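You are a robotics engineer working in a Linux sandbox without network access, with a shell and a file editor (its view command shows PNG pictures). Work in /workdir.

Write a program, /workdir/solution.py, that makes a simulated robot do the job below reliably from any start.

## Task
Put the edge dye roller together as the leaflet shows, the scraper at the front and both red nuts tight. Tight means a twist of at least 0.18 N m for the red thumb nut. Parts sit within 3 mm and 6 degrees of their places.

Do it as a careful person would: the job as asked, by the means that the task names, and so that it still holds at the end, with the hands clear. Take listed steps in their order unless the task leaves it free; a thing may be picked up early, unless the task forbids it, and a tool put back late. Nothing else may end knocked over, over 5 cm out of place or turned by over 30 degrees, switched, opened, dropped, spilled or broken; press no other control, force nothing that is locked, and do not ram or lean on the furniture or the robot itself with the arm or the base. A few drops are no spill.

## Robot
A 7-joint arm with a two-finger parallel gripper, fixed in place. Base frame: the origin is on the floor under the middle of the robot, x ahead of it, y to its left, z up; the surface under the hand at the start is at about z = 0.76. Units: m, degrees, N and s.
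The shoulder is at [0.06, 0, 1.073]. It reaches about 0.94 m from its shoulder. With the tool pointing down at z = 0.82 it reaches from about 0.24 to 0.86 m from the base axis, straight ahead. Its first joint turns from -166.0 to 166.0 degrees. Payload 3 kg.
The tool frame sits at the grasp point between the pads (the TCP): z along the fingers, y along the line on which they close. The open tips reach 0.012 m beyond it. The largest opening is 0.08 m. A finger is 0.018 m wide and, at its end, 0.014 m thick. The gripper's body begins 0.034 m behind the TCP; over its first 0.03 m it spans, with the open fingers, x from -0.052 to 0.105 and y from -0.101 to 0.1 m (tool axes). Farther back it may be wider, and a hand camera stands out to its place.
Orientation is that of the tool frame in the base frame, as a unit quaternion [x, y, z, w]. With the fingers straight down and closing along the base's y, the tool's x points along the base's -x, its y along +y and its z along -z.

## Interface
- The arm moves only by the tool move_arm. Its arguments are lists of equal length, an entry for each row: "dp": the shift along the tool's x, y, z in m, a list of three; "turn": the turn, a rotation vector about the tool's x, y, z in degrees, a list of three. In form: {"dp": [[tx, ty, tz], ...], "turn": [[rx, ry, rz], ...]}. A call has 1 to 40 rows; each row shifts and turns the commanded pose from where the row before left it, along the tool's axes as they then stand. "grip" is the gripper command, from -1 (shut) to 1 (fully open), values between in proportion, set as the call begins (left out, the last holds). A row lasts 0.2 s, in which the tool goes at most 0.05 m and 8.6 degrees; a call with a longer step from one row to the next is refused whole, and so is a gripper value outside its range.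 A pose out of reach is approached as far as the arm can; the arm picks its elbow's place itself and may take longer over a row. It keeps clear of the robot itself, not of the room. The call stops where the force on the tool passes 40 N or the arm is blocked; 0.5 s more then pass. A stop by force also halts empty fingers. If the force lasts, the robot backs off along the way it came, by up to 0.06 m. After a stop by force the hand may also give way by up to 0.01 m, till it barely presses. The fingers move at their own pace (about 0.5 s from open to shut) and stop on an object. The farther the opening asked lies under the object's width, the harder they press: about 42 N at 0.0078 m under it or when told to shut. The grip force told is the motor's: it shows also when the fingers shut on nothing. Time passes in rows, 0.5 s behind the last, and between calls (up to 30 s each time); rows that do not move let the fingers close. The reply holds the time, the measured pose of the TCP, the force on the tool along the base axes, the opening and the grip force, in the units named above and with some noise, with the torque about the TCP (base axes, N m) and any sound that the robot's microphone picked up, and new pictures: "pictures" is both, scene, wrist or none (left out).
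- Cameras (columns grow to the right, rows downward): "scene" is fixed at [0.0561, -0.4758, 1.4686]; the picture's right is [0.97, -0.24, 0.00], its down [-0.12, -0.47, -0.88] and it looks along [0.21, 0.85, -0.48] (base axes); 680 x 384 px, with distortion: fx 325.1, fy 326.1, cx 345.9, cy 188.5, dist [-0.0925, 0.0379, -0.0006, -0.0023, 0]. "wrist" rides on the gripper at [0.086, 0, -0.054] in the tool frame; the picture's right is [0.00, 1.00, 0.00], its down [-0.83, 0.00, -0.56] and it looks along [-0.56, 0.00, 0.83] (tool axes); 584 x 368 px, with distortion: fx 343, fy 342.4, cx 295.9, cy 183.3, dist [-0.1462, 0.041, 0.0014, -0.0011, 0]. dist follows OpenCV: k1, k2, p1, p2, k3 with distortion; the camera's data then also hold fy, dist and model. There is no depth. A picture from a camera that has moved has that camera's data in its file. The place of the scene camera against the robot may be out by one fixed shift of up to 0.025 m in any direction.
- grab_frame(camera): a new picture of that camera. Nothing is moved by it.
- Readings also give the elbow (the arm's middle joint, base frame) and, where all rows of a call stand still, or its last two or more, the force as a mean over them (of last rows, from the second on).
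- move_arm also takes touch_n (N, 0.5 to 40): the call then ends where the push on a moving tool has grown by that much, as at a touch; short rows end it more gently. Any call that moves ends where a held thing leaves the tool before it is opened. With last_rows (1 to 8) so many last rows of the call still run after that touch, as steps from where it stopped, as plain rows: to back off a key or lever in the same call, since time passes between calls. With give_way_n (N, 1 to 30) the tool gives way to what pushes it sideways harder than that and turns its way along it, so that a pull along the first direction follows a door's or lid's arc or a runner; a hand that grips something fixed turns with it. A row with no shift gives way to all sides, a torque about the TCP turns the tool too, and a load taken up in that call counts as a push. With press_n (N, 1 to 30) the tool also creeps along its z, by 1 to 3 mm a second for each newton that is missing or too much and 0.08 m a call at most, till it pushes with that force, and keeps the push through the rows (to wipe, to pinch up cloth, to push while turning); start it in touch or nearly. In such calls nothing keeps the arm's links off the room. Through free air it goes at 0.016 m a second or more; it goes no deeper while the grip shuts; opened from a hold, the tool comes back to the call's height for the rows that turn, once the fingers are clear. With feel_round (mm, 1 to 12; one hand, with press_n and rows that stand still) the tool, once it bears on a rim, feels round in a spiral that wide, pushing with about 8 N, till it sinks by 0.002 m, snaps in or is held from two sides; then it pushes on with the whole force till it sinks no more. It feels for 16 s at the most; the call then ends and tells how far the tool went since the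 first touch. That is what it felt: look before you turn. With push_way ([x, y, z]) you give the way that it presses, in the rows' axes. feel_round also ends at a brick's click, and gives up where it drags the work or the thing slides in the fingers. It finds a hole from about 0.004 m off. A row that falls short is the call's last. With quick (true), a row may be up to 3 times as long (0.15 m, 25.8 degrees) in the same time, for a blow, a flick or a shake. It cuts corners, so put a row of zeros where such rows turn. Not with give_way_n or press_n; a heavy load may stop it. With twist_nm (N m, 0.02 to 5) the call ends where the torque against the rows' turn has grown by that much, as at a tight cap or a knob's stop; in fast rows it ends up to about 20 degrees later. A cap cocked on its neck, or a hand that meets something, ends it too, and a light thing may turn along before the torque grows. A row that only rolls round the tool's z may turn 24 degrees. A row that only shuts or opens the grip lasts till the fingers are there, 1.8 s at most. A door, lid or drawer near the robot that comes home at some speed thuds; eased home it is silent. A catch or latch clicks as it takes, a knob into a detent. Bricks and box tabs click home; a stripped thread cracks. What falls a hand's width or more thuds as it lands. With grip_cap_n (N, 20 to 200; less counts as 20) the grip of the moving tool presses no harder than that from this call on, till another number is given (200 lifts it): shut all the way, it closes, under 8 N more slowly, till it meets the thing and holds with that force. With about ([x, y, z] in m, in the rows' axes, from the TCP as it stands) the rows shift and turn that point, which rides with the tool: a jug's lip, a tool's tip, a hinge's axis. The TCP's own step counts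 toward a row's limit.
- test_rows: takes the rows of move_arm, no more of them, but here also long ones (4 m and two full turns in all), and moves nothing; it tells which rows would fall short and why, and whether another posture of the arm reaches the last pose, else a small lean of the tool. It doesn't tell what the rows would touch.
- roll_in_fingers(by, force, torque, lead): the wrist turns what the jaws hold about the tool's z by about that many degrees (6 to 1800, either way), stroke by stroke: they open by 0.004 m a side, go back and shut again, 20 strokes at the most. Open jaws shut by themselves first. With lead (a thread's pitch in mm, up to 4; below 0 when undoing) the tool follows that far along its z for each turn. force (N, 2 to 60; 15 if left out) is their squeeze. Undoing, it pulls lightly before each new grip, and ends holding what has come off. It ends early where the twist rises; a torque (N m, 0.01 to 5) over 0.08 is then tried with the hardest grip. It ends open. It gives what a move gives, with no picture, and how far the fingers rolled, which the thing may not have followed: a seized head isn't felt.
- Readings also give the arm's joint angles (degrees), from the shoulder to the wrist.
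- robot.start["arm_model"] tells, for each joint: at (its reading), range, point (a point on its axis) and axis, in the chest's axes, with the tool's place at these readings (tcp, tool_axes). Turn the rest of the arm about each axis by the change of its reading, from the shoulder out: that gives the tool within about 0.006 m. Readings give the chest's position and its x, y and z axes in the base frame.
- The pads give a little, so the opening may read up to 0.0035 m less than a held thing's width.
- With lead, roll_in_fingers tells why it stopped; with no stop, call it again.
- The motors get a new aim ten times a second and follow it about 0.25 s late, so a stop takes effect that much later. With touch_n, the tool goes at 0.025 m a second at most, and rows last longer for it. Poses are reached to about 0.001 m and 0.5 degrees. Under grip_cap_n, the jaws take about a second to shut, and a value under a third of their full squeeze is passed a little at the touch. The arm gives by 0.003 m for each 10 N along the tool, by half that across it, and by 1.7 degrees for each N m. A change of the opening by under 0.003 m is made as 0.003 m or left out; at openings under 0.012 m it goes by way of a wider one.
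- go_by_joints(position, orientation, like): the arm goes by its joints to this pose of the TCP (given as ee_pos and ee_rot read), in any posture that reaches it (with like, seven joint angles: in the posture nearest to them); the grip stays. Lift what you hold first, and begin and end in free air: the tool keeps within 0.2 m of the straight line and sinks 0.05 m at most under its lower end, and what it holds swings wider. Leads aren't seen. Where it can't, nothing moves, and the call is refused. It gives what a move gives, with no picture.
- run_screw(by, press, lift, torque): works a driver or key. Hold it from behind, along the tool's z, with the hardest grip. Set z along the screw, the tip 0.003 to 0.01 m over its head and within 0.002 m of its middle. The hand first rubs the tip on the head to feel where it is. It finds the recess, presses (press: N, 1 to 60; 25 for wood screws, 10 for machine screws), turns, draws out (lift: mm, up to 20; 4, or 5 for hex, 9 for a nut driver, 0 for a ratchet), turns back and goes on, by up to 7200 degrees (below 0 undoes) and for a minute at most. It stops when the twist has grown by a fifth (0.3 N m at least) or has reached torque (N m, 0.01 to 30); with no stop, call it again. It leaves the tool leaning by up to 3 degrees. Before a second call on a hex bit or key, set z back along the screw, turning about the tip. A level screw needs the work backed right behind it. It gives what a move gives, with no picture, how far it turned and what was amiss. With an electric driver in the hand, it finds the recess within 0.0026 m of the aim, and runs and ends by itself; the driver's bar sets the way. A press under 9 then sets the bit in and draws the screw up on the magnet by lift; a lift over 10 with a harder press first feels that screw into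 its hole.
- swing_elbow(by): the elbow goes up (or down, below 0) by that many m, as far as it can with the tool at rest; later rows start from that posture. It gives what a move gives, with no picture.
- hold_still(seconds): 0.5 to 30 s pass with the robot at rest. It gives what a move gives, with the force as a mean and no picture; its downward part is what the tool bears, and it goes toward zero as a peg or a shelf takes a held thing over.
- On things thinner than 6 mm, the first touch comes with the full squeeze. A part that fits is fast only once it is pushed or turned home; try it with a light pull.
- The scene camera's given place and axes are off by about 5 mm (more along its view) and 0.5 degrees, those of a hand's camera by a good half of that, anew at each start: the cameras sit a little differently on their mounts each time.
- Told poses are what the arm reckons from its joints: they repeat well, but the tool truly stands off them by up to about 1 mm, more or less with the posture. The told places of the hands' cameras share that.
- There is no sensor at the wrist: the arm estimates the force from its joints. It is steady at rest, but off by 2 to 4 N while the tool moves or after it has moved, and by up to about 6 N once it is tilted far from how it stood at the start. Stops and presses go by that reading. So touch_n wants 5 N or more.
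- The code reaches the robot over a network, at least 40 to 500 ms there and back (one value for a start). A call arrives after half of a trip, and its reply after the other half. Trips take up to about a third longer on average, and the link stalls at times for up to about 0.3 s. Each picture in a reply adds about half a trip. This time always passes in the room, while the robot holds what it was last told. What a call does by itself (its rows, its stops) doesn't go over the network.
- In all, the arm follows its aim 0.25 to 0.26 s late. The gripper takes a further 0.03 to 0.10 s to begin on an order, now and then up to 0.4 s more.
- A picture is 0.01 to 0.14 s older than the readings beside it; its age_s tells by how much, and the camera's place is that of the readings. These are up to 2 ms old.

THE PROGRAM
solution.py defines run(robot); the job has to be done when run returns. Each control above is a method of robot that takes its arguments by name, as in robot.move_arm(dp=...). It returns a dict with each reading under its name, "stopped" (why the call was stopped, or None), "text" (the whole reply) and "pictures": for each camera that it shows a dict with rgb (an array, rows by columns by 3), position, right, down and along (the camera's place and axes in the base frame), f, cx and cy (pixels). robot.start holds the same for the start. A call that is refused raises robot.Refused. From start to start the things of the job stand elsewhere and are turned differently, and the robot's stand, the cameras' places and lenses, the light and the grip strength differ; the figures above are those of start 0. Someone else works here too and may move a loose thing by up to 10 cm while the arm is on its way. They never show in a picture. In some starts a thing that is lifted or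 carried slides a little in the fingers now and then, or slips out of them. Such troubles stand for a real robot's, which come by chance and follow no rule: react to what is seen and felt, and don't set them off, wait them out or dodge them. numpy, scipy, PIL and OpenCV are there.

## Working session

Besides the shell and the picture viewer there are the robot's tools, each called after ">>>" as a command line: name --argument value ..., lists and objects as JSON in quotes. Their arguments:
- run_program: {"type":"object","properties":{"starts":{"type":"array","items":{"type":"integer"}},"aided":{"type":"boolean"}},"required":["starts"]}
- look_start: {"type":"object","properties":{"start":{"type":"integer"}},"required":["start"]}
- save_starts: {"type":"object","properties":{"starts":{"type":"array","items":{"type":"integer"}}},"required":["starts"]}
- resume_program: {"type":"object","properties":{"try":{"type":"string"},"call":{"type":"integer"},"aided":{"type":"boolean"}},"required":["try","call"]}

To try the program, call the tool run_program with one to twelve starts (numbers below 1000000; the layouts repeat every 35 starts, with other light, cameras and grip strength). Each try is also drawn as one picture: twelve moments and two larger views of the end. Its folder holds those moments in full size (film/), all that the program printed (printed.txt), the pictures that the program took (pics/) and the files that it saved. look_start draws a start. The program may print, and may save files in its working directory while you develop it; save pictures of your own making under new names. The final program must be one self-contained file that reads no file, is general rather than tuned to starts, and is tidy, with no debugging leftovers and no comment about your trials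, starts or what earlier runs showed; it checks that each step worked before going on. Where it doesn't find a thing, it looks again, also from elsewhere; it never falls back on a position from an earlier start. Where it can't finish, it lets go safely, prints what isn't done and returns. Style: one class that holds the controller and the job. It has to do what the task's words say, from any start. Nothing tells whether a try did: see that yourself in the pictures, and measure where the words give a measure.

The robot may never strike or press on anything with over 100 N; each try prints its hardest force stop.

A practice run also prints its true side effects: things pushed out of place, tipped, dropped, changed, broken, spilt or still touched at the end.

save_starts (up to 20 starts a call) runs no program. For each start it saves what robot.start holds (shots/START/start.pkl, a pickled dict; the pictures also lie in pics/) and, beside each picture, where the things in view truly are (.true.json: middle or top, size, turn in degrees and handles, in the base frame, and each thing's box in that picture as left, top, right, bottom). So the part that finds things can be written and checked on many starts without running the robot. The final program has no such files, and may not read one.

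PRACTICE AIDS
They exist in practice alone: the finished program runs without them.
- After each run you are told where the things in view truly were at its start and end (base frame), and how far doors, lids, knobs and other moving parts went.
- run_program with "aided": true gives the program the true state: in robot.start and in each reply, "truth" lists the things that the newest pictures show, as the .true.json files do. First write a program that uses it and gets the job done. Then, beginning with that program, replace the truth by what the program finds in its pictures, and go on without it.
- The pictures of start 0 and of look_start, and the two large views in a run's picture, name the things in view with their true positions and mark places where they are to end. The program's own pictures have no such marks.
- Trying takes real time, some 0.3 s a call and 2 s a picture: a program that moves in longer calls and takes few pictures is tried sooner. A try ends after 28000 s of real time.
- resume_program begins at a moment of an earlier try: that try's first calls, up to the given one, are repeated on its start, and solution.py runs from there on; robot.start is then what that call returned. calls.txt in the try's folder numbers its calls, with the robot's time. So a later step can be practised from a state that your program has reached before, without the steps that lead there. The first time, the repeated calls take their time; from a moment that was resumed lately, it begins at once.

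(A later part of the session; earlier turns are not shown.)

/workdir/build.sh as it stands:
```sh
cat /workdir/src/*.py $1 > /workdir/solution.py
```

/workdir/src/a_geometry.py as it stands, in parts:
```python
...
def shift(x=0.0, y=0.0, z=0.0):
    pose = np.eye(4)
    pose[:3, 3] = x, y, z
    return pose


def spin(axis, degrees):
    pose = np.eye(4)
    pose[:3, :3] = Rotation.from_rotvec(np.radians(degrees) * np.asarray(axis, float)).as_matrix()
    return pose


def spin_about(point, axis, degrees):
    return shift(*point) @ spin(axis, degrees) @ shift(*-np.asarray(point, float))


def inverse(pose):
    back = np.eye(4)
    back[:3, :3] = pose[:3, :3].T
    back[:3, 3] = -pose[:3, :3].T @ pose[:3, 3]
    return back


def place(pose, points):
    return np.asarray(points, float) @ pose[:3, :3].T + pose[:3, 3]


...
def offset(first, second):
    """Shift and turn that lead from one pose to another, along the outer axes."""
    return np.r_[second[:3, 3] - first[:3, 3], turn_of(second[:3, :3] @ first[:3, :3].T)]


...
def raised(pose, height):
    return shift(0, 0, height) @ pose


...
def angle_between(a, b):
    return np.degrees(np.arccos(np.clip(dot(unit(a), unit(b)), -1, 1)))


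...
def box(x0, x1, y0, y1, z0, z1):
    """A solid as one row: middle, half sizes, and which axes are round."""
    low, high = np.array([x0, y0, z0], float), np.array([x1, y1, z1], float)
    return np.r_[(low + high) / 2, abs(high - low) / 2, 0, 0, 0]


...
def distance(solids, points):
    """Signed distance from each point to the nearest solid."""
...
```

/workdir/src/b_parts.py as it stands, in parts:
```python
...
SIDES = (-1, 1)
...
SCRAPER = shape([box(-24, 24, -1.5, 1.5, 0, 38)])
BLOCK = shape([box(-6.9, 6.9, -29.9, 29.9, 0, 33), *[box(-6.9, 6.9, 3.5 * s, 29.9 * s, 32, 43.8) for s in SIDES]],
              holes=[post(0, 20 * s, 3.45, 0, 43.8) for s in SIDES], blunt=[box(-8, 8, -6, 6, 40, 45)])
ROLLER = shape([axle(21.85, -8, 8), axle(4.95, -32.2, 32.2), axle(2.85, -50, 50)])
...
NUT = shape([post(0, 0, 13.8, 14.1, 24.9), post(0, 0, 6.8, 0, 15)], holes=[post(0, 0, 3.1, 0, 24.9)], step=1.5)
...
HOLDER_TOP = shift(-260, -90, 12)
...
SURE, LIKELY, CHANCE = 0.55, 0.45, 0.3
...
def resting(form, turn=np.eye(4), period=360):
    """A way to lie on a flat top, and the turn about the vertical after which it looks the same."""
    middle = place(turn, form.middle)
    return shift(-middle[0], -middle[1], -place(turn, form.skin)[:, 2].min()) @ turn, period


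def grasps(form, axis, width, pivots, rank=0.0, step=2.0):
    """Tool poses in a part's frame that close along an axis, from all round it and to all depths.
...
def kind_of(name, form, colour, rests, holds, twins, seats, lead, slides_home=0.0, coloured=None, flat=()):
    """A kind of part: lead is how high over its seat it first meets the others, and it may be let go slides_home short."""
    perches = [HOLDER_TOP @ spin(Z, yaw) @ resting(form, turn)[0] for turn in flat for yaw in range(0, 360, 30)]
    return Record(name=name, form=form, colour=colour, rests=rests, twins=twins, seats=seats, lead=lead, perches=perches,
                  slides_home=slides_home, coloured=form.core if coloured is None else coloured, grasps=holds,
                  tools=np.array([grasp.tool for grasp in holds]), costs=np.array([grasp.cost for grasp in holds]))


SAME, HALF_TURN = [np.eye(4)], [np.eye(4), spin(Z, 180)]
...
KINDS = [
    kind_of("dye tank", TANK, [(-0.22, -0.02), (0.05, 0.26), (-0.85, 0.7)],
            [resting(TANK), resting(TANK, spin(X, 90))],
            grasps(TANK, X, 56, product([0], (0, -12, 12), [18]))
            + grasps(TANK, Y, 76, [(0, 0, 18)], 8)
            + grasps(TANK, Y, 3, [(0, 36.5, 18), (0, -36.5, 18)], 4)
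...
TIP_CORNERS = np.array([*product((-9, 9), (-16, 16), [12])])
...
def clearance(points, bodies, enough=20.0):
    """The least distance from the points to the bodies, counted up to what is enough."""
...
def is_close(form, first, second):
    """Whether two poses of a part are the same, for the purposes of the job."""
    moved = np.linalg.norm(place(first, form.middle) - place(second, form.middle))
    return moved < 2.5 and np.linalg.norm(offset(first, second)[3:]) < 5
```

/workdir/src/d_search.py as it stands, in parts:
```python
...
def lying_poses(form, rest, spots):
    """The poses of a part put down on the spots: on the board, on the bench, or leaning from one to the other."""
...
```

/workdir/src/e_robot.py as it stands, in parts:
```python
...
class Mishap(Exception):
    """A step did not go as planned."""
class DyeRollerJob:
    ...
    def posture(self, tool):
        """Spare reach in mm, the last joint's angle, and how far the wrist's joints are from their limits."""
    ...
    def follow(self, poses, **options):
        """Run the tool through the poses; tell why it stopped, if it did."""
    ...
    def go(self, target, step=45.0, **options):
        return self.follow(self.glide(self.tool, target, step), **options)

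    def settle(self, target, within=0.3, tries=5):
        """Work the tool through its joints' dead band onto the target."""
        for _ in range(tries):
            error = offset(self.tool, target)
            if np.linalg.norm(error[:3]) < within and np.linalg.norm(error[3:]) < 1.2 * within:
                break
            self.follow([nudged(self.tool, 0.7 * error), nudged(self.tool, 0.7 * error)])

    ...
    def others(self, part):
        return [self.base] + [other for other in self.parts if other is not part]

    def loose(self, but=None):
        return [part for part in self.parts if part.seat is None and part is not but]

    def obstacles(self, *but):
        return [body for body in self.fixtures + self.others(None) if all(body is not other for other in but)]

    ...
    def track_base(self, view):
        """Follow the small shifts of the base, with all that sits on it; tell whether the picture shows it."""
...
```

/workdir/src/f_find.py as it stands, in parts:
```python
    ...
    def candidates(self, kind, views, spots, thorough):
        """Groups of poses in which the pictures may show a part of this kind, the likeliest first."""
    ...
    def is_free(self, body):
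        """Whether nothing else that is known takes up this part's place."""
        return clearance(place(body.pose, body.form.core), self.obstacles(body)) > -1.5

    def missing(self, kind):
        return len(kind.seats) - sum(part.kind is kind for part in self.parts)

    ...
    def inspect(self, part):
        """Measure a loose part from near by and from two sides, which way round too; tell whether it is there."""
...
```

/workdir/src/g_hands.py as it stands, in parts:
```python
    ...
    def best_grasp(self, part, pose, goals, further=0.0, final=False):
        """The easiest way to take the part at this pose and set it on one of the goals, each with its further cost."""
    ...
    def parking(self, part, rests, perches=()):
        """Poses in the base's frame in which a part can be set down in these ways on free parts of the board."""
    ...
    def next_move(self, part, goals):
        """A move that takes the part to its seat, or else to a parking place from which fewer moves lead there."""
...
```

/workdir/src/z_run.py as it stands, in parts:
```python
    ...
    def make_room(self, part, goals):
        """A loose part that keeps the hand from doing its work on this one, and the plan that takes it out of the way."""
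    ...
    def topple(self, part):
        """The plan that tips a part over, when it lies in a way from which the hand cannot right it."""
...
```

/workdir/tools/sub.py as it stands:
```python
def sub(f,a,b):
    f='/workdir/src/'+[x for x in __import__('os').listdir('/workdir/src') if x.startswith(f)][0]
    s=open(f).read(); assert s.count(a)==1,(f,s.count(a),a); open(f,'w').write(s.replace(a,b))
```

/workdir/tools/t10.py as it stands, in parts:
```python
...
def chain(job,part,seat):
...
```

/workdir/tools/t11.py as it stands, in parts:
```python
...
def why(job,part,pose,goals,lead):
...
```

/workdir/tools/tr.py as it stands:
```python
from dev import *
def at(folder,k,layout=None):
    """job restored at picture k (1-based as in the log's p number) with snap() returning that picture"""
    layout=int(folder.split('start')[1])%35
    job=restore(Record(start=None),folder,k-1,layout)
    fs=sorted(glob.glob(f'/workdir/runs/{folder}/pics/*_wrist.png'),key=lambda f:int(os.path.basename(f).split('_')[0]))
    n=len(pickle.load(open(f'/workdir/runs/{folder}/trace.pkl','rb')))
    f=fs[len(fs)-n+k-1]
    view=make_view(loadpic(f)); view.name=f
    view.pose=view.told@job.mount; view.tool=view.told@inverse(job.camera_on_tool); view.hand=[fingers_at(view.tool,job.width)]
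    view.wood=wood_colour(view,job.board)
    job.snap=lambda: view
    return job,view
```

View /workdir/view/a.png

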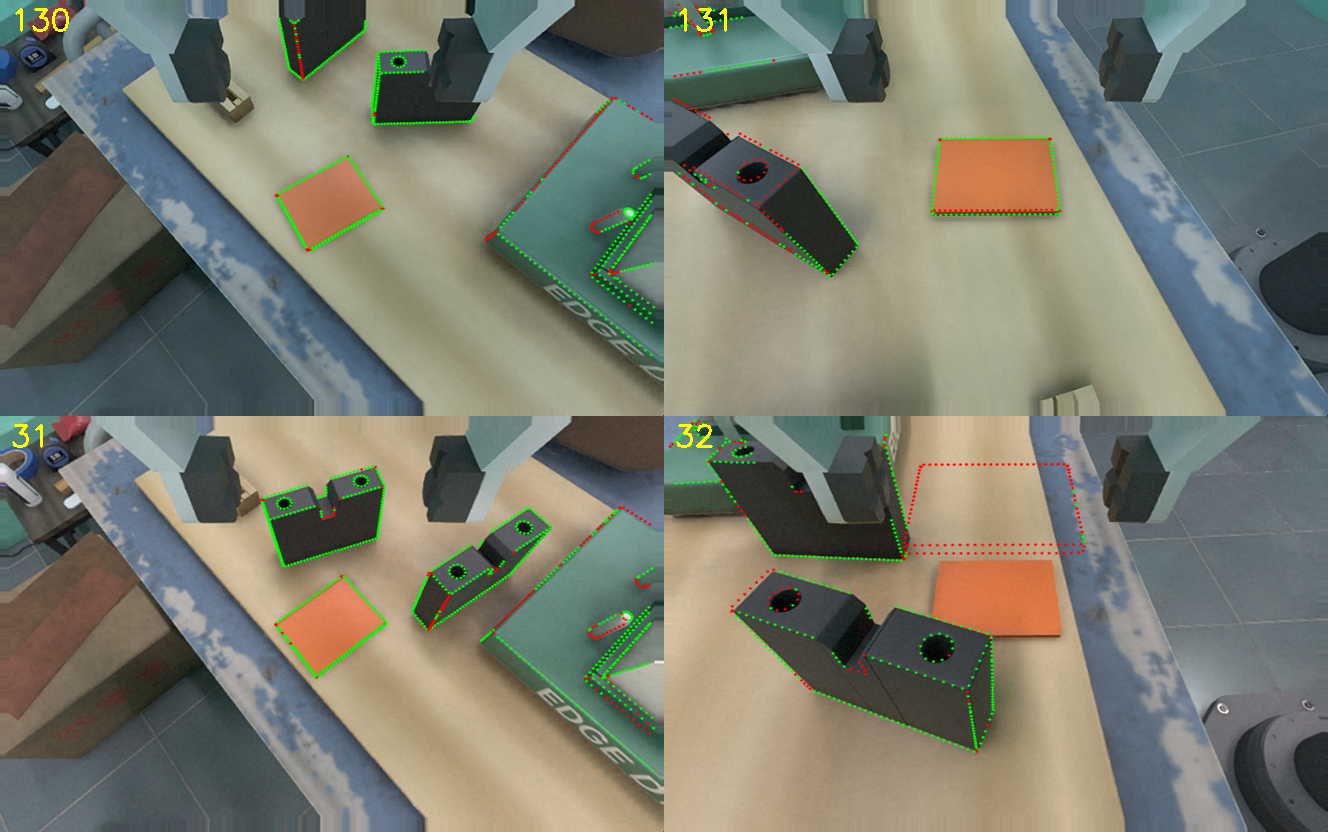

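```bash
cd /workdir; rm -rf src_old4; cp -r src src_old4; cat tools/sub.py; cat exp/r2.py; cat > /tmp/e.py <<'E'
from sub import sub
# parking rests, more grasps
sub('b_','''def kind_of(name, form, colour, rests, holds, twins, seats, lead, slides_home=0.0, coloured=None, flat=()):
    """A kind of part: lead is how high over its seat it first meets the others, and it may be let go slides_home short."""
    perches = [HOLDER_TOP @ spin(Z, yaw) @ resting(form, turn)[0] for turn in flat for yaw in range(0, 360, 30)]
    return Record(name=name, form=form, colour=colour, rests=rests, twins=twins, seats=seats, lead=lead, perches=perches,
                  slides_home=slides_home, coloured=form.core if coloured is None else coloured, grasps=holds,
                  tools=np.array([grasp.tool for grasp in holds]), costs=np.array([grasp.cost for grasp in holds]))
''','''def kind_of(name, form, colour, rests, holds, twins, seats, lead, **special):
    """A kind of part. Lead is how high over its seat it first meets the others, and it may be let go slides_home short.

    Parks are the ways in which it is steady enough to be set down; perches raise it so that it can be turned upright."""
    usual = dict(parks=rests, perches=[], slides_home=0.0, coloured=form.core, round_about=None)
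    return Record(name=name, form=form, colour=colour, rests=rests, grasps=holds, twins=twins, seats=seats, lead=lead,
                  tools=np.array([grasp.tool for grasp in holds]), costs=np.array([grasp.cost for grasp in holds]),
                  **dict(usual, **special))


def on_holder(form, turn):
    return [HOLDER_TOP @ spin(Z, yaw) @ resting(form, turn)[0] for yaw in range(0, 360, 30)]
''')
sub('b_','''            + grasps(SCRAPER, Y, 3, product((0, -13, 13), [0], [30]), 10),
            [half @ spin_about((0, 0, 19), X, a) for half in HALF_TURN for a in (0, 180)], [shift(0, -24.4, 24.3)], 26, 9,
            flat=[spin(X, 90)]),''','''            + grasps(SCRAPER, Y, 3, product((0, -13, 13), [0], [30]), 10)
            + grasps(SCRAPER, Z, 38, product((0, -13, 13), [0], [19]), 10, 1.0),
            [half @ spin_about((0, 0, 19), X, a) for half in HALF_TURN for a in (0, 180)], [shift(0, -24.4, 24.3)], 26,
            slides_home=9, parks=[resting(SCRAPER, spin(X, 90), 180)], perches=on_holder(SCRAPER, spin(X, 90))),''')
sub('b_','''62, flat=[spin(Y, 90)]),''','''62, perches=on_holder(BLOCK, spin(Y, 90))),''')
sub('b_','''            grasps(ROLLER, X, 16, [(0, 0, 0)], step=1.0),''','''            grasps(ROLLER, X, 16, [(0, 0, 0)], step=1.0)
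            + grasps(ROLLER, Y, 43.7, [(0, 0, 0)], 15) + grasps(ROLLER, Y, 9.9, product((-22, 22), [0], [0]), 20),''')
sub('b_','''            coloured=ROLLER.core[np.hypot(*ROLLER.core[:, 1:].T) > 12]),''','''            coloured=ROLLER.core[np.hypot(*ROLLER.core[:, 1:].T) > 12], round_about=X),''')
sub('b_','''for s in SIDES], 8.5)]
THUMB_NUT = KINDS[-1]''','''for s in SIDES], 8.5,
            round_about=Z)]
THUMB_NUT = KINDS[-1]''')
sub('b_','''    """Whether two poses of a part are the same, for the purposes of the job."""
    moved = np.linalg.norm(place(first, form.middle) - place(second, form.middle))
    return moved < 2.5 and np.linalg.norm(offset(first, second)[3:]) < 5
''','''    """Whether a part takes up the same room in two poses."""
    return distance(form.solids, place(inverse(first) @ second, form.skin)).max() < 2.8
''')
sub('b_','''BENCH_TOP = -9.0
''','''BENCH_TOP, BENCH_FRONT = -9.0, -175.0
''')
sub('b_','''box(-900, 900, -175, 900, -60,''','''box(-900, 900, BENCH_FRONT, 900, -60,''')
sub('f_','''        if part.kind is THUMB_NUT:
            pose = pose @ spin(Z, np.degrees(np.arctan2(-pose[2, 0], pose[2, 1])))
''','''        if part.kind.round_about is not None:
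            axis = part.kind.round_about
            pose = pose @ spin(axis, np.degrees(np.arctan2(-pose[2, 1], pose[2, :3] @ np.cross(axis, Y))))
''')
sub('f_','''for height in (0, 7, 14, 21)]''','''
                     for height in np.arange(0, max(22, kind.lead), 7)]''')
sub('f_','''for seat in kind.seats 
''','''for seat in kind.seats
''')
sub('f_','''        """Whether nothing else that is known takes up this part's place."""
        return clearance(place(body.pose, body.form.core), self.obstacles(body)) > -1.5
''','''        """Whether this part's place is on the bench, and nothing else that is known takes it up."""
        return (place(inverse(self.board) @ body.pose, body.form.middle)[1] > BENCH_FRONT + 10
                and clearance(place(body.pose, body.form.core), self.obstacles(body)) > -1.5)

    def fits_in(self, body):
        return self.missing(body.kind) and self.is_free(body)
''')
sub('f_','''        doubtful = []
        for kind in filter(self.missing, kinds):
            for group in self.candidates(kind, views, spots, thorough):
                for body in group:
                    if self.missing(kind) and self.is_free(body):
                        if body.quality > SURE:
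                            self.parts.append(body)
                        elif body.quality > 0.5 * SURE:
                            doubtful.append(body)
                if not self.missing(kind):
                    break
        for body in sorted(doubtful, key=lambda body: -body.quality)[:4]:
            if self.missing(body.kind) and self.is_free(body) and self.inspect(body):
                self.parts.append(body)
''','''        doubtful, passable = [], []
        for kind in filter(self.missing, kinds):
            for group in self.candidates(kind, views, spots, thorough):
                for body in filter(self.fits_in, group):
                    if body.quality > SURE and not thorough:
                        self.parts.append(body)
                    elif body.quality > 0.5 * SURE and not any(
                            other.kind is kind and is_close(kind.form, other.pose, body.pose) for other in doubtful):
                        doubtful.append(body)
                if not self.missing(kind):
                    break
        for body in filter(self.fits_in, best_first(doubtful)[:5]):
            if self.inspect(body):
                (self.parts if body.quality > SURE else passable).append(body)
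        for body in filter(self.fits_in, best_first(passable)):
            self.parts.append(body)
''')
sub('f_','''            yield sorted([Record(kind=kind, form=kind.form, pose=pose, seat=None, quality=quality(kind, pose, views, others))
                          for pose in poses], key=lambda body: -body.quality)''','''            yield best_first(Record(kind=kind, form=kind.form, pose=pose, seat=None,
                                    quality=quality(kind, pose, views, others)) for pose in poses)''')
sub('d_','''def rough_base(view, bench):''','''def best_first(bodies):
    return sorted(bodies, key=lambda body: -body.quality)


def rough_base(view, bench):''')
sub('g_','''        untried = self.parking(part, part.kind.rests, part.kind.perches)''','''        untried = self.parking(part, part.kind.parks, part.kind.perches)''')
sub('g_','''        thin = place(pose, part.form.skin)[:, 2].max() - place(target, TIP_CORNERS)[:, 2].min() < 5
        touched = self.go(target @ shift(0, 0, -8), 4, touch_n=8) or self.go(raised(target, -3 * thin), 2, touch_n=7)
        if np.linalg.norm(offset(self.tool, target)[:3]) > 4.5:
            raise Mishap(f"the fingers met something at the {name}")
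        self.settle(raised(self.tool, 0.4) if touched or thin else target, 0.5, 3)
''','''        thin = place(pose, part.form.skin)[:, 2].max() - place(target, TIP_CORNERS)[:, 2].min() < 5
        bottom = raised(target, -3 * thin)
        touched = self.go(target @ shift(0, 0, -8), 4, touch_n=8) or self.go(bottom, 2, touch_n=7)
        if np.linalg.norm(offset(self.tool, target)[:3]) > 4.5:
            raise Mishap(f"the fingers met something at the {name}")
        if touched or thin:
            self.follow([raised(self.tool, 0.4 + (0 if touched else max(0, (self.tool - bottom)[2, 3])))] * 2)
        else:
            self.settle(target, 0.5, 3)
''')
sub('g_','''        if plan.final and not self.track_base(view):
            raise''','''        if plan.final and not self.track_base(view) and in_air:
            raise''')
sub('g_','''        goals = [goal @ twin for goal in self.parking(part, part.kind.rests) for twin in part.kind.twins]''','''        goals = [goal @ twin for goal in self.parking(part, part.kind.parks) for twin in part.kind.twins]''')
sub('g_','''                options.append((cost + 0.01 * abs(self.posture(tool)[1] - self.posture(self.tool)[1]), tool))''','''                upright = max((goal @ twin)[2, 2] for twin in part.kind.twins)
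                options.append((cost - 10 * upright + 0.01 * abs(self.posture(tool)[1] - self.posture(self.tool)[1]), tool))''')
sub('g_','''        roll[good] = self.posture(pose @ tools[good])[1]
        return np.where(good, (lean / 15) ** 2, np.inf), roll''','''        spare[good], roll[good], _ = self.posture(pose @ tools[good])
        return np.where(good, (lean / 15) ** 2 + np.maximum(0, lean / 3 - spare), np.inf), roll''')
sub('g_','''        good, roll = lean < 56, np.zeros(len(tools))''','''        good, (spare, roll) = lean < 56, np.zeros((2, len(tools)))''')
sub('z_','''self.parking(other, other.kind.rests[:1])''','''self.parking(other, other.kind.parks[:1])''')
E
cd tools; PYTHONPATH=. python /tmp/e.py; cd ..; sh build.sh; cat tools/t10.py tools/plan.py
```

```text
def sub(f,a,b):
    f='/workdir/src/'+[x for x in __import__('os').listdir('/workdir/src') if x.startswith(f)][0]
    s=open(f).read(); assert s.count(a)==1,(f,s.count(a),a); open(f,'w').write(s.replace(a,b))


def run(robot):
    job = restore(robot, "025_start18", 66, 18)
    roller = [p for p in job.parts if p.kind.name == "roller"][0]
    def state(tag):
        job.read(robot.hold_still(seconds=0.6))
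        view = job.snap()
        t = {e["name"]: e for e in job.reply["truth"]}
        print(tag, np.round(offset(start, job.tool), 1), "F", job.force, "T", np.round(job.reply["torque"], 2), "w", job.width,
              [(t[n]["centre"], t[n]["tilt"]) for n in t if n[-6:] in ("roller", " board")])
    c, ax = roller.pose[:3, 3], job.board[:3, 0]
    job.set_fingers(30); job.go(raised(job.tool, 40))
    opts = [shift(*c + 3 * Z) @ shift(*-job.board[:3, 3]) @ job.board @ spin(Z, a) @ spin(Y, 180) for a in (0, 180)]
    start = max(opts, key=lambda t: job.posture(t)[2])
    job.set_fingers(60); job.go(raised(start, 50)); job.settle(raised(start, 30)); job.go(start, 3, touch_n=8); job.settle(start, .5, 3)
    job.set_fingers(0)
    state("start")
    a0 = 0
    for a in (18, -18, 18, -18, 18, 0):
        need = np.clip((job.force[2] + 11) * 0.3, 0, 3.5)
        job.go(raised(job.tool, need), 1); state("up")
        c = place(job.tool, (0, 0, 3))
        job.go(spin_about(c, ax, a - a0) @ job.tool, 2); a0 = a
        state(f"twist {a}")
from tr import *
import time,dev
dev.log=lambda *a:None
def chain(job,part,seat):
    goals=[seat@t for t in part.kind.twins]
    for _ in range(5):
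        t=time.time(); plan=job.next_move(part,goals)
        if plan is None: print('  none',round(time.time()-t)); plan=job.topple(part); plan.final=1
        a=part.pose@plan.grasp.tool; b=job.base.pose@plan.goal@plan.grasp.tool
        print('  ',plan.final,'w',plan.grasp.width,'c%.0f'%plan.cost,'lean %d/%d'%(angle_between(a[:3,2],-Z),angle_between(b[:3,2],-Z)),offset(np.eye(4),plan.goal),round(time.time()-t),flush=True)
        part.pose=job.base.pose@plan.goal
        if plan.final: return
if __name__=='__main__':
    job=at('023_start8',115)[0]; nut=job.parts[-1]; chain(job,nut,THUMB_NUT.seats[1])
    nut.pose=job.board@shift(150,20,0)@THUMB_NUT.rests[2][0]; chain(job,nut,THUMB_NUT.seats[1])
    job,v=at('023_start3',60)
    part=[p for p in job.parts if p.kind.name.startswith('bear') and p.seat is None][0]; chain(job,part,part.kind.seats[1])
    job,v=at('023_start5',27); job.travel=lambda *a:print('ok'); job.look_at(place(job.parts[2].pose,BLOCK.middle),190)
    job,v=at('023_start5',19); p=job.parts[1]; print(p.kind.name)
    for yaw in (0,50,100):
        p.pose=job.board@shift(-150,-60,0)@spin(Z,yaw)@p.kind.rests[1][0]; chain(job,p,p.kind.seats[0])
from det2 import *
def setup(s):
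    d=[x for x in glob.glob(f'/workdir/runs/0*_start{s}') if x.split('/')[-1][:3] in ('009','010','011')][0]
    cal=pickle.load(open(d+'/cal.pkl','rb'))
    job=DyeRollerJob(Record(start=pickle.load(open(f'/workdir/shots/{s}/start.pkl','rb'))))
    job.mount=cal['mount']; job.set_base(cal['base']); job.set_board(job.base.pose)
    job.parts=[Record(kind=KINDS[k],form=KINDS[k].form,pose=p,seat=None,quality=1) for k,p in pickle.load(open(f'/workdir/view/parts{s}.pkl','rb'))]
    job.survey=lambda *a:None
    job.inspect=lambda p:True
    return job
def describe(job,part,plan):
    t=part.pose@plan.grasp.tool; u=job.base.pose@plan.goal@plan.grasp.tool
    return '%s w%d c%.0f r%.1f o%d lean%d/%d %s'%('' if plan.final else 'PARK',plan.grasp.width,plan.cost,0,plan.opening,angle_between(t[:3,2],-Z),angle_between(u[:3,2],-Z),np.round(plan.grasp.tool[:3,3]).astype(int).tolist())
if __name__=='__main__':
  for s in map(int,sys.argv[1:]):
    job=setup(s); out=[]; t0=time.time()
    for kind in KINDS:
        for seat in kind.seats:
            goals=[seat@tw for tw in kind.twins]
            for _ in range(5):
                t=time.time()
                try:
                    part=job.choose(kind,goals)
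                    plan=job.next_move(part,goals)
                    if plan is None: out.append('NOGRASP'); part,plan=job.make_room(part,goals)
                except Mishap as m:
                    out.append('FAIL '+str(m)); break
                out.append(part.kind.name[:4]+describe(job,part,plan)+(' %.0fs'%(time.time()-t) if time.time()-t>5 else ''))
                part.pose=job.base.pose@plan.goal
                if plan.final: part.seat=plan.goal; break
            if kind is THUMB_NUT:
                try: h,sp=job.nut_stroke(part); out.append('stroke %d %d'%(angle_between(h[:3,2],-Z),sp))
                except Mishap as m: out.append('FAIL '+str(m))
    print(s,' | '.join(out),flush=True)
```

```bash
cd /workdir; cat > /tmp/e.py <<'E'
from sub import sub
sub('b_','[resting(NUT, spin(X, tip), 360','[resting(NUT, spin(Y, tip), 360')
sub('b_','grasps(NUT, spin(Z, a)[:3, 0], 27.6','grasps(NUT, spin(Z, a)[:3, 1], 27.6')
E
cd tools; PYTHONPATH=. python /tmp/e.py; cat > /tmp/c.py <<'E'
from t10 import *
def norm(p):
    axis=p.kind.round_about
    if axis is not None: p.pose = p.pose @ spin(axis, np.degrees(np.arctan2(-p.pose[2, 1], p.pose[2, :3] @ np.cross(axis, Y))))
for f,k,name in (('029_start12',44,'scraper'),('029_start4',220,'roller'),('029_start1',130,'scraper')):
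    job,v=at(f,k); p=[p for p in job.parts if p.kind.name==name][0]; norm(p); print(f,name,offset(np.eye(4),inverse(job.board)@p.pose))
    try: chain(job,p,p.kind.seats[0])
    except Mishap as m: print(m)
E
export OMP_NUM_THREADS=1 OPENBLAS_NUM_THREADS=1; PYTHONPATH=.:$PYTHONPATH timeout 550 python /tmp/c.py
```

```text
029_start12 scraper [-128.09  -53.62    1.33    1.43 -126.61 -127.1 ]
  none 1
   1 w 38 c51 lean 5/5 [-246.03  -37.87    1.9    14.09 -120.62 -120.37] 2
029_start4 roller [176.2  -59.6   23.17  -8.97  22.76  42.4 ]
   False w 9.9 c50 lean 17/5 [-170.57  -10.38   21.47    0.      0.     75.12] 94
   True w 16 c15 lean 0/0 [ 0.  0. 56.  0.  0.  0.] 1
029_start1 scraper [-167.36  -89.74    1.72   75.97   58.4    57.88]
  none 1
   1 w 48 c41 lean 6/6 [-149.51  -97.93    1.73   71.14   66.95   67.09] 2
```

```bash
cd /workdir/tools; cat t11.py | head -40; cat > /tmp/c.py <<'E'
from t10 import *
for f,k,name in (('029_start12',44,'scraper'),('029_start1',130,'scraper')):
    job,v=at(f,k); p=[p for p in job.parts if p.kind.name==name][0]
    print([(q.kind.name,np.round(place(inverse(job.board)@q.pose,q.form.middle)).tolist()) for q in job.parts])
    goals=[p.kind.seats[0]@t for t in p.kind.twins]
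    un=job.parking(p,p.kind.parks,p.kind.perches); print(len(un))
    for u in un:
        plan=job.best_grasp(p,job.base.pose@u,goals,0,True)
        if plan: print(np.round(offset(np.eye(4),u)),plan.cost,plan.grasp.width)
E
export OMP_NUM_THREADS=1 OPENBLAS_NUM_THREADS=1; PYTHONPATH=.:$PYTHONPATH timeout 550 python /tmp/c.py
```

```text
from t10 import *
def per(job,part,tools,w):
    names=['hold','room','base']+[p.kind.name[:4] for p in job.parts if p is not part]
    return {n:round(float(min(clearance(place(t,hand_skin(w)),[b]) for t in tools)),1) for n,b in zip(names,job.obstacles(part)) if min(clearance(place(t,hand_skin(w)),[b]) for t in tools)<4}
def why(job,part,pose,goals,lead):
    kind=part.kind
    c,_=job.strain(kind,pose,kind.tools,50); u=np.flatnonzero(np.isfinite(c))
    tab=np.array([job.strain(kind,job.base.pose@g,kind.tools[u],lead+16)[0]+c[u]+kind.costs[u] for g in goals])
    idx=np.argwhere(np.isfinite(tab)); print(' usable',len(u),'pairs',len(idx),offset(job.board,pose))
    idx=sorted(idx,key=lambda i:tab[tuple(i)])
    for g,k in idx[:2]:
        gr=kind.grasps[u[k]]; put=job.base.pose@goals[g]@gr.tool
        print('    c%.0f w%d'%(tab[g,k],gr.width),gr.tool[:3,3],'lean %d/%d'%(angle_between((pose@gr.tool)[:3,2],-Z),angle_between(put[:3,2],-Z)),job.way_in(part,pose,gr),per(job,part,[pose@gr.tool],gr.width+12),per(job,part,[put],gr.width+8),clearance(place(gr.tool,hand_skin(gr.width+18)),[Record(form=part.form,pose=np.eye(4))]))
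if __name__=='__main__':
    job,v=at('023_start3',60)
    part=[p for p in job.parts if p.kind.name.startswith('bear') and p.seat is None][0]
    P=job.parking(part,part.kind.rests[1:])
    G=[part.kind.seats[1]@t for t in part.kind.twins]
    for p in P[::3]: why(job,part,job.base.pose@p,G,62)
[('bearing block', [-300.0, 41.0, 21.0]), ('bearing block', [-169.0, -134.0, 22.0]), ('roller', [170.0, -84.0, 24.0]), ('fence plate', [-11.0, -122.0, 7.0]), ('thumb nut', [270.0, -84.0, 12.0]), ('thumb nut', [281.0, -21.0, 12.0]), ('dye tank', [0.0, -0.0, 35.0]), ('scraper', [-128.0, -35.0, 1.0])]
36
[('dye tank', [0.0, 0.0, 35.0]), ('bearing block', [-230.0, -15.0, 22.0]), ('roller', [170.0, -85.0, 24.0]), ('fence plate', [170.0, 20.0, 7.0]), ('thumb nut', [270.0, -85.0, 12.0]), ('thumb nut', [275.0, 15.0, 12.0]), ('bearing block', [-150.0, -12.0, 22.0]), ('scraper', [-149.0, -95.0, 2.0])]
36
```

```bash
cd /workdir/tools; cat > stress.py <<'E'
# stress.py kind-index seed layouts... : planner on randomly fallen parts
from plan import *
import dev
dev.log=lambda *a:None
def fallen(job,kind,rng):
    for k in KINDS[:KINDS.index(kind) if False else [q.name for q in KINDS].index(kind.name)]:
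        for p,seat in zip([p for p in job.parts if p.kind is k],k.seats): p.seat=seat; p.pose=job.base.pose@seat
    part=[p for p in job.parts if p.kind is kind][0]
    start=place(inverse(job.board)@part.pose,part.form.middle)[:2]
    while True:
        spot=start*rng.uniform(0,1)+rng.normal(0,30,2)
        rest=kind.parks[rng.integers(len(kind.parks))][0]
        part.pose=job.board@lying_poses(kind.form,spin(Z,rng.uniform(0,360))@rest,np.round(spot)[None])[0]
        if spot[1]>-150 and spot[1]<70 and clearance(place(part.pose,part.form.skin),job.others(part)+job.fixtures[:1])>0.5: return part
def solve(job,part0,seat):
    kind=part0.kind; goals=[seat@tw for tw in kind.twins]; out=[]
    for _ in range(8):
        t=time.time(); part=part0
        axis=kind.round_about
        if axis is not None: part.pose = part.pose @ spin(axis, np.degrees(np.arctan2(-part.pose[2, 1], part.pose[2, :3] @ np.cross(axis, Y))))
        try:
            plan=job.next_move(part,goals)
            if plan is None:
                found=job.make_room(part,goals); out.append('ROOM' if found else 'TOPPLE')
                part,plan=found or (part,job.topple(part))
        except Mishap as m:
            return out+['FAIL']
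        a=part.pose@plan.grasp.tool; b=job.base.pose@plan.goal@plan.grasp.tool
        out.append('%s w%d c%.0f %d/%d'%(part.kind.name[:3],plan.grasp.width,plan.cost,angle_between(a[:3,2],-Z),angle_between(b[:3,2],-Z))+(' %.0fs'%(time.time()-t) if time.time()-t>20 else ''))
        part.pose=job.base.pose@plan.goal
        if plan.final: return out
    return out+['FAIL loop']
if __name__=='__main__':
    kind=KINDS[int(sys.argv[1])]
    for s in map(int,sys.argv[3:]):
        rng=np.random.default_rng([int(sys.argv[2]),s]); job=setup(s); part=fallen(job,kind,rng)
        o=np.round(offset(np.eye(4),inverse(job.board)@part.pose)).astype(int).tolist()
        print(s,o,' | '.join(solve(job,part,kind.seats[0])),flush=True)
E
export OMP_NUM_THREADS=1 OPENBLAS_NUM_THREADS=1; (timeout 560 python stress.py 1 0 $(seq 0 17) > /tmp/s1.txt 2>&1 &) ; timeout 560 python stress.py 1 0 $(seq 18 34) > /tmp/s2.txt 2>&1; sleep 15; cat /tmp/s1.txt /tmp/s2.txt | cut -c1-200
```

```text
0 [-172, -19, 2, 90, 5, 5] scr w48 c151 5/5 | scr w48 c103 53/36
1 [-260, -125, 2, 68, 71, 71] TOPPLE | scr w38 c49 0/0 | TOPPLE | scr w38 c49 0/0 | TOPPLE | scr w38 c49 0/0 | TOPPLE | scr w38 c49 0/0 | TOPPLE | scr w38 c49 0/0 | TOPPLE | scr w38 c49 0/0 | TOPPLE |
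2 [-105, -69, 2, 85, -36, -36] scr w48 c89 5/5 | scr w48 c48 54/36
3 [-235, -69, 2, 56, 87, 87] scr w48 c81 0/0 | scr w48 c45 54/35
4 [-212, -35, 2, 80, -49, -49] TOPPLE | scr w48 c45 12/12 | TOPPLE | scr w48 c39 0/0 | TOPPLE | scr w48 c39 0/0 | TOPPLE | scr w48 c39 0/0 | TOPPLE | scr w48 c39 0/0 | TOPPLE | scr w48 c39 0/0 | TOPPL
5 [-129, -38, 2, 43, 99, 99] TOPPLE | scr w48 c41 0/0 | TOPPLE | scr w48 c39 0/0 | TOPPLE | scr w48 c39 0/0 | TOPPLE | scr w48 c39 0/0 | TOPPLE | scr w48 c39 0/0 | TOPPLE | scr w48 c39 0/0 | TOPPLE | 
6 [-146, -78, 2, 88, 20, 20] TOPPLE | scr w48 c39 0/0 | TOPPLE | scr w48 c39 0/0 | TOPPLE | scr w48 c39 0/0 | TOPPLE | scr w48 c39 0/0 | TOPPLE | scr w48 c39 0/0 | TOPPLE | scr w48 c39 0/0 | TOPPLE | 
7 [-264, -66, 2, 17, 118, 118] TOPPLE | scr w48 c39 0/0 | TOPPLE | scr w48 c39 0/0 | TOPPLE | scr w48 c39 0/0 | TOPPLE | scr w48 c39 0/0 | TOPPLE | scr w48 c39 0/0 | TOPPLE | scr w48 c39 0/0 | TOPPLE 
8 [-218, -41, 2, 88, 22, 22] TOPPLE | scr w48 c41 0/0 | TOPPLE | scr w48 c39 0/0 | TOPPLE | scr w48 c39 0/0 | TOPPLE | scr w48 c39 0/0 | TOPPLE | scr w48 c39 0/0 | TOPPLE | scr w48 c39 0/0 | TOPPLE | 
9 [-100, -50, 2, 52, -91, -91] ROOM | bea w60 c7 0/0 | scr w48 c84 0/0 | scr w48 c45 53/36
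10 [-107, -16, 2, 19, -117, -117] TOPPLE | FAIL
11 [-128, 28, 2, 84, 39, 39] TOPPLE | scr w38 c56 12/11 | TOPPLE | scr w38 c50 0/0 | TOPPLE | scr w38 c49 0/0 | TOPPLE | scr w38 c49 0/0 | TOPPLE | scr w38 c49 0/0 | TOPPLE | scr w38 c49 0/0 | TOPPLE 
12 [-131, -40, 2, 75, 59, 59] TOPPLE | scr w48 c40 0/0 | TOPPLE | scr w48 c39 0/0 | TOPPLE | scr w48 c39 0/0 | TOPPLE | scr w48 c39 0/0 | TOPPLE | scr w48 c39 0/0 | TOPPLE | scr w48 c39 0/0 | TOPPLE |
13 [-124, -80, 2, 34, 107, 107] TOPPLE | scr w48 c42 0/0 | TOPPLE | scr w48 c39 0/0 | TOPPLE | scr w48 c39 0/0 | TOPPLE | scr w48 c39 0/0 | TOPPLE | scr w48 c39 0/0 | TOPPLE | scr w48 c39 0/0 | TOPPLE
14 [-133, -24, 2, 58, 84, 84] TOPPLE | scr w48 c39 0/0 | TOPPLE | scr w48 c39 0/0 | TOPPLE | scr w48 c39 0/0 | TOPPLE | scr w48 c39 0/0 | TOPPLE | scr w48 c39 0/0 | TOPPLE | scr w48 c39 0/0 | TOPPLE |
15 [-196, -66, 2, 79, 52, 52] scr w48 c84 0/0 | scr w48 c46 53/36
16 [-159, 13, 2, 85, 33, 33] TOPPLE | scr w48 c44 0/0 | TOPPLE | scr w48 c39 0/0 | TOPPLE | scr w48 c39 0/0 | TOPPLE | scr w48 c39 0/0 | TOPPLE | scr w48 c39 0/0 | TOPPLE | scr w48 c39 0/0 | TOPPLE | 
17 [-201, -85, 2, 89, 19, 19] TOPPLE | scr w48 c39 0/0 | TOPPLE | scr w48 c39 0/0 | TOPPLE | scr w48 c39 0/0 | TOPPLE | scr w48 c39 0/0 | TOPPLE | scr w48 c39 0/0 | TOPPLE | scr w48 c39 0/0 | TOPPLE |
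18 [-146, -28, 2, 88, 23, 23] TOPPLE | scr w38 c49 0/0 | TOPPLE | scr w48 c41 5/5 | TOPPLE | scr w48 c39 0/0 | TOPPLE | scr w48 c39 0/0 | TOPPLE | scr w48 c39 0/0 | TOPPLE | scr w48 c39 0/0 | TOPPLE |
19 [-166, -7, 2, 43, -100, -100] TOPPLE | scr w48 c42 5/5 | TOPPLE | scr w48 c39 0/0 | TOPPLE | scr w48 c39 0/0 | TOPPLE | scr w48 c39 0/0 | TOPPLE | scr w48 c39 0/0 | TOPPLE | scr w48 c39 0/0 | TOPPL
20 [-179, -73, 2, 48, -95, -95] TOPPLE | scr w48 c40 0/0 | TOPPLE | scr w48 c39 0/0 | TOPPLE | scr w48 c39 0/0 | TOPPLE | scr w48 c39 0/0 | TOPPLE | scr w48 c39 0/0 | TOPPLE | scr w48 c39 0/0 | TOPPLE
21 [-168, -103, 2, 66, 74, 74] TOPPLE | scr w48 c43 0/0 | TOPPLE | scr w48 c39 0/0 | TOPPLE | scr w48 c39 0/0 | TOPPLE | scr w48 c39 0/0 | TOPPLE | scr w48 c39 0/0 | TOPPLE | scr w48 c39 0/0 | TOPPLE 
22 [-130, -36, 2, 49, 95, 95] TOPPLE | scr w48 c40 0/0 | TOPPLE | scr w48 c39 0/0 | TOPPLE | scr w48 c39 0/0 | TOPPLE | scr w48 c39 0/0 | TOPPLE | scr w48 c39 0/0 | TOPPLE | scr w48 c39 0/0 | TOPPLE |
23 [-123, -99, 2, 3, 126, 126] TOPPLE | scr w48 c39 0/0 | TOPPLE | scr w48 c39 0/0 | TOPPLE | scr w48 c39 0/0 | TOPPLE | scr w48 c39 0/0 | TOPPLE | scr w48 c39 0/0 | TOPPLE | scr w48 c39 0/0 | TOPPLE 
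24 [-272, -41, 2, 16, -119, -119] TOPPLE | scr w48 c42 0/0 | TOPPLE | scr w48 c39 0/0 | TOPPLE | scr w48 c39 0/0 | TOPPLE | scr w48 c39 0/0 | TOPPLE | scr w48 c39 0/0 | TOPPLE | scr w48 c39 0/0 | TOPP
25 [-136, -13, 2, 90, 1, 1] TOPPLE | scr w48 c40 0/0 | TOPPLE | scr w48 c40 0/0 | TOPPLE | scr w48 c40 0/0 | TOPPLE | scr w48 c40 0/0 | TOPPLE | scr w48 c40 0/0 | TOPPLE | scr w48 c40 0/0 | TOPPLE | s
26 [-215, -28, 2, 87, -28, -28] TOPPLE | scr w48 c42 0/0 | TOPPLE | scr w48 c41 5/5 | TOPPLE | scr w48 c39 0/0 | TOPPLE | scr w48 c39 0/0 | TOPPLE | scr w48 c39 0/0 | TOPPLE | scr w48 c39 0/0 | TOPPLE
27 [-185, -29, 2, 87, -27, -27] scr w48 c82 0/0 | scr w48 c45 54/35
28 [-222, -53, 2, 68, 71, 71] TOPPLE | scr w48 c40 0/0 | TOPPLE | scr w48 c39 0/0 | TOPPLE | scr w48 c39 0/0 | TOPPLE | scr w48 c39 0/0 | TOPPLE | scr w48 c39 0/0 | TOPPLE | scr w48 c39 0/0 | TOPPLE |
29 [-125, -54, 2, 53, -91, -91] TOPPLE | scr w48 c41 5/5 | TOPPLE | scr w48 c41 5/5 | TOPPLE | scr w48 c39 0/0 | TOPPLE | scr w48 c39 0/0 | TOPPLE | scr w48 c39 0/0 | TOPPLE | scr w48 c39 0/0 | TOPPLE
30 [-149, -54, 2, 68, -72, -72] TOPPLE | scr w38 c51 5/6 | TOPPLE | scr w38 c50 0/0 | TOPPLE | scr w38 c49 0/0 | TOPPLE | scr w38 c49 0/0 | TOPPLE | scr w38 c49 0/0 | TOPPLE | scr w38 c49 0/0 | TOPPLE
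31 [-190, -68, 2, 13, 121, 121] TOPPLE | scr w48 c39 0/0 | TOPPLE | scr w48 c39 0/0 | TOPPLE | scr w48 c39 0/0 | TOPPLE | scr w48 c39 0/0 | TOPPLE | scr w48 c39 0/0 | TOPPLE | scr w48 c39 0/0 | TOPPLE
32 [-121, -60, 2, 17, -118, -118] scr w38 c94 0/0 | scr w48 c47 53/36
33 [-159, -45, 2, 83, -42, -42] TOPPLE | scr w48 c40 0/0 | TOPPLE | scr w48 c39 0/0 | TOPPLE | scr w48 c39 0/0 | TOPPLE | scr w48 c39 0/0 | TOPPLE | scr w48 c39 0/0 | TOPPLE | scr w48 c39 0/0 | TOPPLE
34 [-224, -4, 2, 89, 14, 14] TOPPLE | scr w48 c39 0/0 | TOPPLE | scr w48 c39 0/0 | TOPPLE | scr w48 c39 0/0 | TOPPLE | scr w48 c39 0/0 | TOPPLE | scr w48 c39 0/0 | TOPPLE | scr w48 c39 0/0 | TOPPLE | 
```

```bash
cd /workdir/tools; cat > /tmp/c.py <<'E'
from stress import *
from t11 import why,per
kind=KINDS[1]
for s in (6,0):
    rng=np.random.default_rng([0,s]); job=setup(s); part=fallen(job,kind,rng)
    print(s,[(q.kind.name[:4],np.round(place(inverse(job.board)@q.pose,q.form.middle)).tolist()) for q in job.parts], place(inverse(job.board),job.shoulder))
    goals=[kind.seats[0]@t for t in kind.twins]
    for p in kind.perches[:6]:
        why(job,part,job.board@p,goals,26)
E
export OMP_NUM_THREADS=1 OPENBLAS_NUM_THREADS=1; PYTHONPATH=.:$PYTHONPATH timeout 550 python /tmp/c.py | cut -c1-200
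```

```text
6 [('dye ', [0.0, 0.0, 35.0]), ('scra', [-138.0, -95.0, 2.0]), ('bear', [-245.0, -35.0, 22.0]), ('bear', [-116.0, 34.0, 22.0]), ('roll', [170.0, -85.0, 24.0]), ('fenc', [158.0, 47.0, 7.0]), ('thum', [
 usable 1842 pairs 0 [-234.2   133.39   13.5    63.71  -63.57    0.  ]
 usable 1839 pairs 0 [-242.72  138.3    13.5    78.72  -45.34   23.51]
 usable 2266 pairs 0 [-252.55  138.29   13.5    90.29  -24.09   46.72]
 usable 1824 pairs 0 [-261.07  133.36   13.5    97.98    0.1    69.28]
 usable 1820 pairs 0 [-265.97  124.84   13.5   101.17   27.22   90.73]
 usable 2272 pairs 0 [-265.96  115.01   13.5    98.92   57.25  110.4 ]
0 [('dye ', [0.0, 0.0, 35.0]), ('scra', [-170.0, -38.0, 2.0]), ('bear', [-183.0, -105.0, 22.0]), ('bear', [-301.0, -132.0, 22.0]), ('roll', [170.0, -85.0, 24.0]), ('fenc', [170.0, 20.0, 7.0]), ('thum'
 usable 1848 pairs 0 [-234.38  133.06   13.5    63.8   -63.48    0.  ]
 usable 1938 pairs 0 [-242.91  137.96   13.5    78.79  -45.23   23.51]
 usable 2269 pairs 102 [-252.75  137.94   13.5    90.32  -23.96   46.72]
    c27 w48 [ 0.    1.18 20.62] lean 53/36 (0, 0) {'room': 3.3, 'bear': -6.7} {'base': -1.7, 'dye ': -0.0} 9.0
    c27 w48 [ 0.    1.18 17.38] lean 54/35 (0, 0) {'room': 3.3, 'bear': -6.9} {'base': -1.7, 'dye ': -0.0} 9.0
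 usable 1832 pairs 102 [-261.25  133.     13.5    97.98    0.24   69.28]
    c27 w48 [ 0.    1.18 20.62] lean 53/36 (0, 0) {'room': 3.3, 'bear': -1.9} {'base': -1.7, 'dye ': -0.0} 9.0
    c27 w48 [ 0.    1.18 17.38] lean 54/35 (0, 0) {'room': 3.3, 'bear': -6.8} {'base': -1.7, 'dye ': -0.0} 9.0
 usable 1922 pairs 102 [-266.15  124.47   13.5   101.13   27.37   90.73]
    c27 w48 [ 0.    1.18 20.62] lean 53/36 (0, 0) {'room': 3.3, 'bear': -6.5} {'base': -1.7, 'dye ': -0.0} 9.0
    c27 w48 [ 0.    1.18 17.38] lean 54/35 (0, 0) {'room': 3.3, 'bear': -6.9} {'base': -1.7, 'dye ': -0.0} 9.0
 usable 2268 pairs 102 [-266.12  114.63   13.5    98.84   57.39  110.4 ]
    c27 w48 [ 0.    1.18 20.62] lean 53/36 (0, 0) {'hold': 2.4, 'room': 3.3, 'bear': -6.5} {'base': -1.7, 'dye ': -0.0} 9.0
    c27 w48 [ 0.    1.18 17.38] lean 54/35 (0, 0) {'hold': 2.4, 'room': 3.3, 'bear': -6.6} {'base': -1.7, 'dye ': -0.0} 9.0
```

```bash
cd /workdir; cat > /tmp/e.py <<'E'
from sub import sub
sub('b_','''    Parks are the ways in which it is steady enough to be set down; perches raise it so that it can be turned upright."""
    usual = dict(parks=rests, perches=[], slides_home''','''    Parks are the ways in which it can be set down. On a perch or propped against the base it can be turned upright."""
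    usual = dict(parks=rests, perches=[], props=[], slides_home''')
sub('b_','''SAME, HALF_TURN =''','''def against_base(slope):
    """Poses in which the scraper leans on one of the base's four upper edges."""
    foot = 19.3 / np.tan(np.radians(slope)) + 1
    return [spin(Z, yaw) @ shift(along, -wall - foot) @ spin(X, slope - 90) @ shift(0, -1.5)
            for yaw, wall in ((0, 54.3), (90, 74.2), (180, 54.3), (270, 74.2)) for along in (-28, 28)]


SAME, HALF_TURN =''')
sub('b_','''perches=on_holder(SCRAPER, spin(X, 90))),''','''perches=on_holder(SCRAPER, spin(X, 90)),
            props=against_base(42) + against_base(54) + against_base(66)),''')
sub('g_','''    def parking(self, part, rests, perches=()):''','''    def parking(self, part, rests):''')
sub('g_','''        poses = [pose for pose in poses if clearance(place(pose, part.form.skin), self.fixtures[:1]) > 8]
        poses += [self.board @ pose for pose in perches]
        return [inverse(self.base.pose) @ pose for pose in poses if clearance(place(pose, part.form.skin), bodies[:-1]) > 8]
''','''        return self.vacant(part, poses, bodies)

    def vacant(self, part, poses, bodies):
        """Those of the part's poses that are clear of the bodies, in the base's frame."""
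        return [inverse(self.base.pose) @ pose for pose in poses if clearance(place(pose, part.form.skin), bodies) > 8]
''')
sub('g_','''        best, further, twins = None, 0.0, part.kind.twins
''','''        best, further, kind, twins = None, 0.0, part.kind, part.kind.twins
''')
sub('g_','''        untried = self.parking(part, part.kind.parks, part.kind.perches)''','''        supports = [self.board @ pose for pose in kind.perches] + [self.base.pose @ pose for pose in kind.props]
        untried = self.parking(part, kind.parks) + self.vacant(part, supports, self.loose(part))''')
E
cd tools; PYTHONPATH=. python /tmp/e.py; sed -i 's/for _ in range(8):/for _ in range(6):/' stress.py
export OMP_NUM_THREADS=1 OPENBLAS_NUM_THREADS=1; (timeout 560 python stress.py 1 0 $(seq 0 17) > /tmp/s1.txt 2>&1 &) ; timeout 560 python stress.py 1 0 $(seq 18 34) > /tmp/s2.txt 2>&1; sleep 15; cat /tmp/s1.txt /tmp/s2.txt | cut -c1-150
```

```text
0 [-172, -19, 2, 90, 5, 5] scr w48 c89 36/29 21s | scr w48 c25 6/30
1 [-260, -125, 2, 68, 71, 71] scr w38 c106 5/5 32s | scr w48 c52 48/17 | scr w48 c19 6/17
2 [-105, -69, 2, 85, -36, -36] scr w48 c89 5/5 27s | scr w48 c48 54/36 27s
3 [-235, -69, 2, 56, 87, 87] scr w48 c81 0/0 23s | scr w48 c45 54/35
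4 [-212, -35, 2, 80, -49, -49] scr w48 c78 36/29 | scr w48 c19 5/17
5 [-129, -38, 2, 43, 99, 99] scr w48 c90 0/0 23s | scr w48 c52 47/17 | scr w48 c19 5/17
6 [-146, -78, 2, 88, 20, 20] scr w48 c97 35/29 28s | scr w48 c39 6/6 | scr w48 c19 5/18
7 [-264, -66, 2, 17, 118, 118] scr w48 c88 0/0 29s | scr w48 c52 48/17 | scr w48 c19 5/17
8 [-218, -41, 2, 88, 22, 22] scr w48 c92 0/0 35s | scr w48 c55 53/11 | scr w48 c21 5/18
9 [-100, -50, 2, 52, -91, -91] scr w48 c118 23/30 32s | scr w48 c42 0/36
10 [-107, -16, 2, 19, -117, -117] ROOM | bea w14 c7 0/0 84s | scr w38 c150 24/23 26s | scr w48 c86 41/12 | scr w48 c28 11/23
11 [-128, 28, 2, 84, 39, 39] scr w38 c108 12/12 33s | scr w48 c52 48/17 | scr w48 c19 5/17
18 [-146, -28, 2, 88, 23, 23] scr w38 c104 0/0 36s | scr w48 c57 53/12 | scr w48 c19 5/18
19 [-166, -7, 2, 43, -100, -100] scr w48 c99 24/42 32s | scr w48 c40 6/6 | scr w48 c21 5/17
20 [-179, -73, 2, 48, -95, -95] scr w48 c90 0/0 25s | scr w48 c53 53/12 | scr w48 c19 5/18
21 [-168, -103, 2, 66, 74, 74] scr w48 c92 0/0 30s | scr w48 c52 48/17 | scr w48 c19 5/17
22 [-130, -36, 2, 49, 95, 95] scr w48 c127 11/29 39s | scr w48 c51 6/5 | scr w48 c28 11/24
23 [-123, -99, 2, 3, 126, 126] scr w48 c85 11/53 | scr w48 c25 6/30
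24 [-272, -41, 2, 16, -119, -119] scr w48 c93 0/0 34s | scr w48 c53 54/11 | scr w48 c19 5/17
25 [-136, -13, 2, 90, 1, 1] scr w48 c99 11/42 25s | scr w48 c47 0/11 | scr w48 c19 5/18
26 [-215, -28, 2, 87, -28, -28] scr w48 c93 0/0 35s | scr w48 c53 54/11 | scr w48 c19 5/18
27 [-185, -29, 2, 87, -27, -27] scr w48 c82 0/0 | scr w48 c45 54/35
28 [-222, -53, 2, 68, 71, 71] scr w48 c91 0/0 40s | scr w48 c54 53/11 | scr w48 c21 5/17
29 [-125, -54, 2, 53, -91, -91] scr w48 c93 41/12 35s | scr w48 c28 11/24
30 [-149, -54, 2, 68, -72, -72] scr w38 c105 5/5 26s | scr w48 c57 53/12 | scr w48 c19 5/18
```

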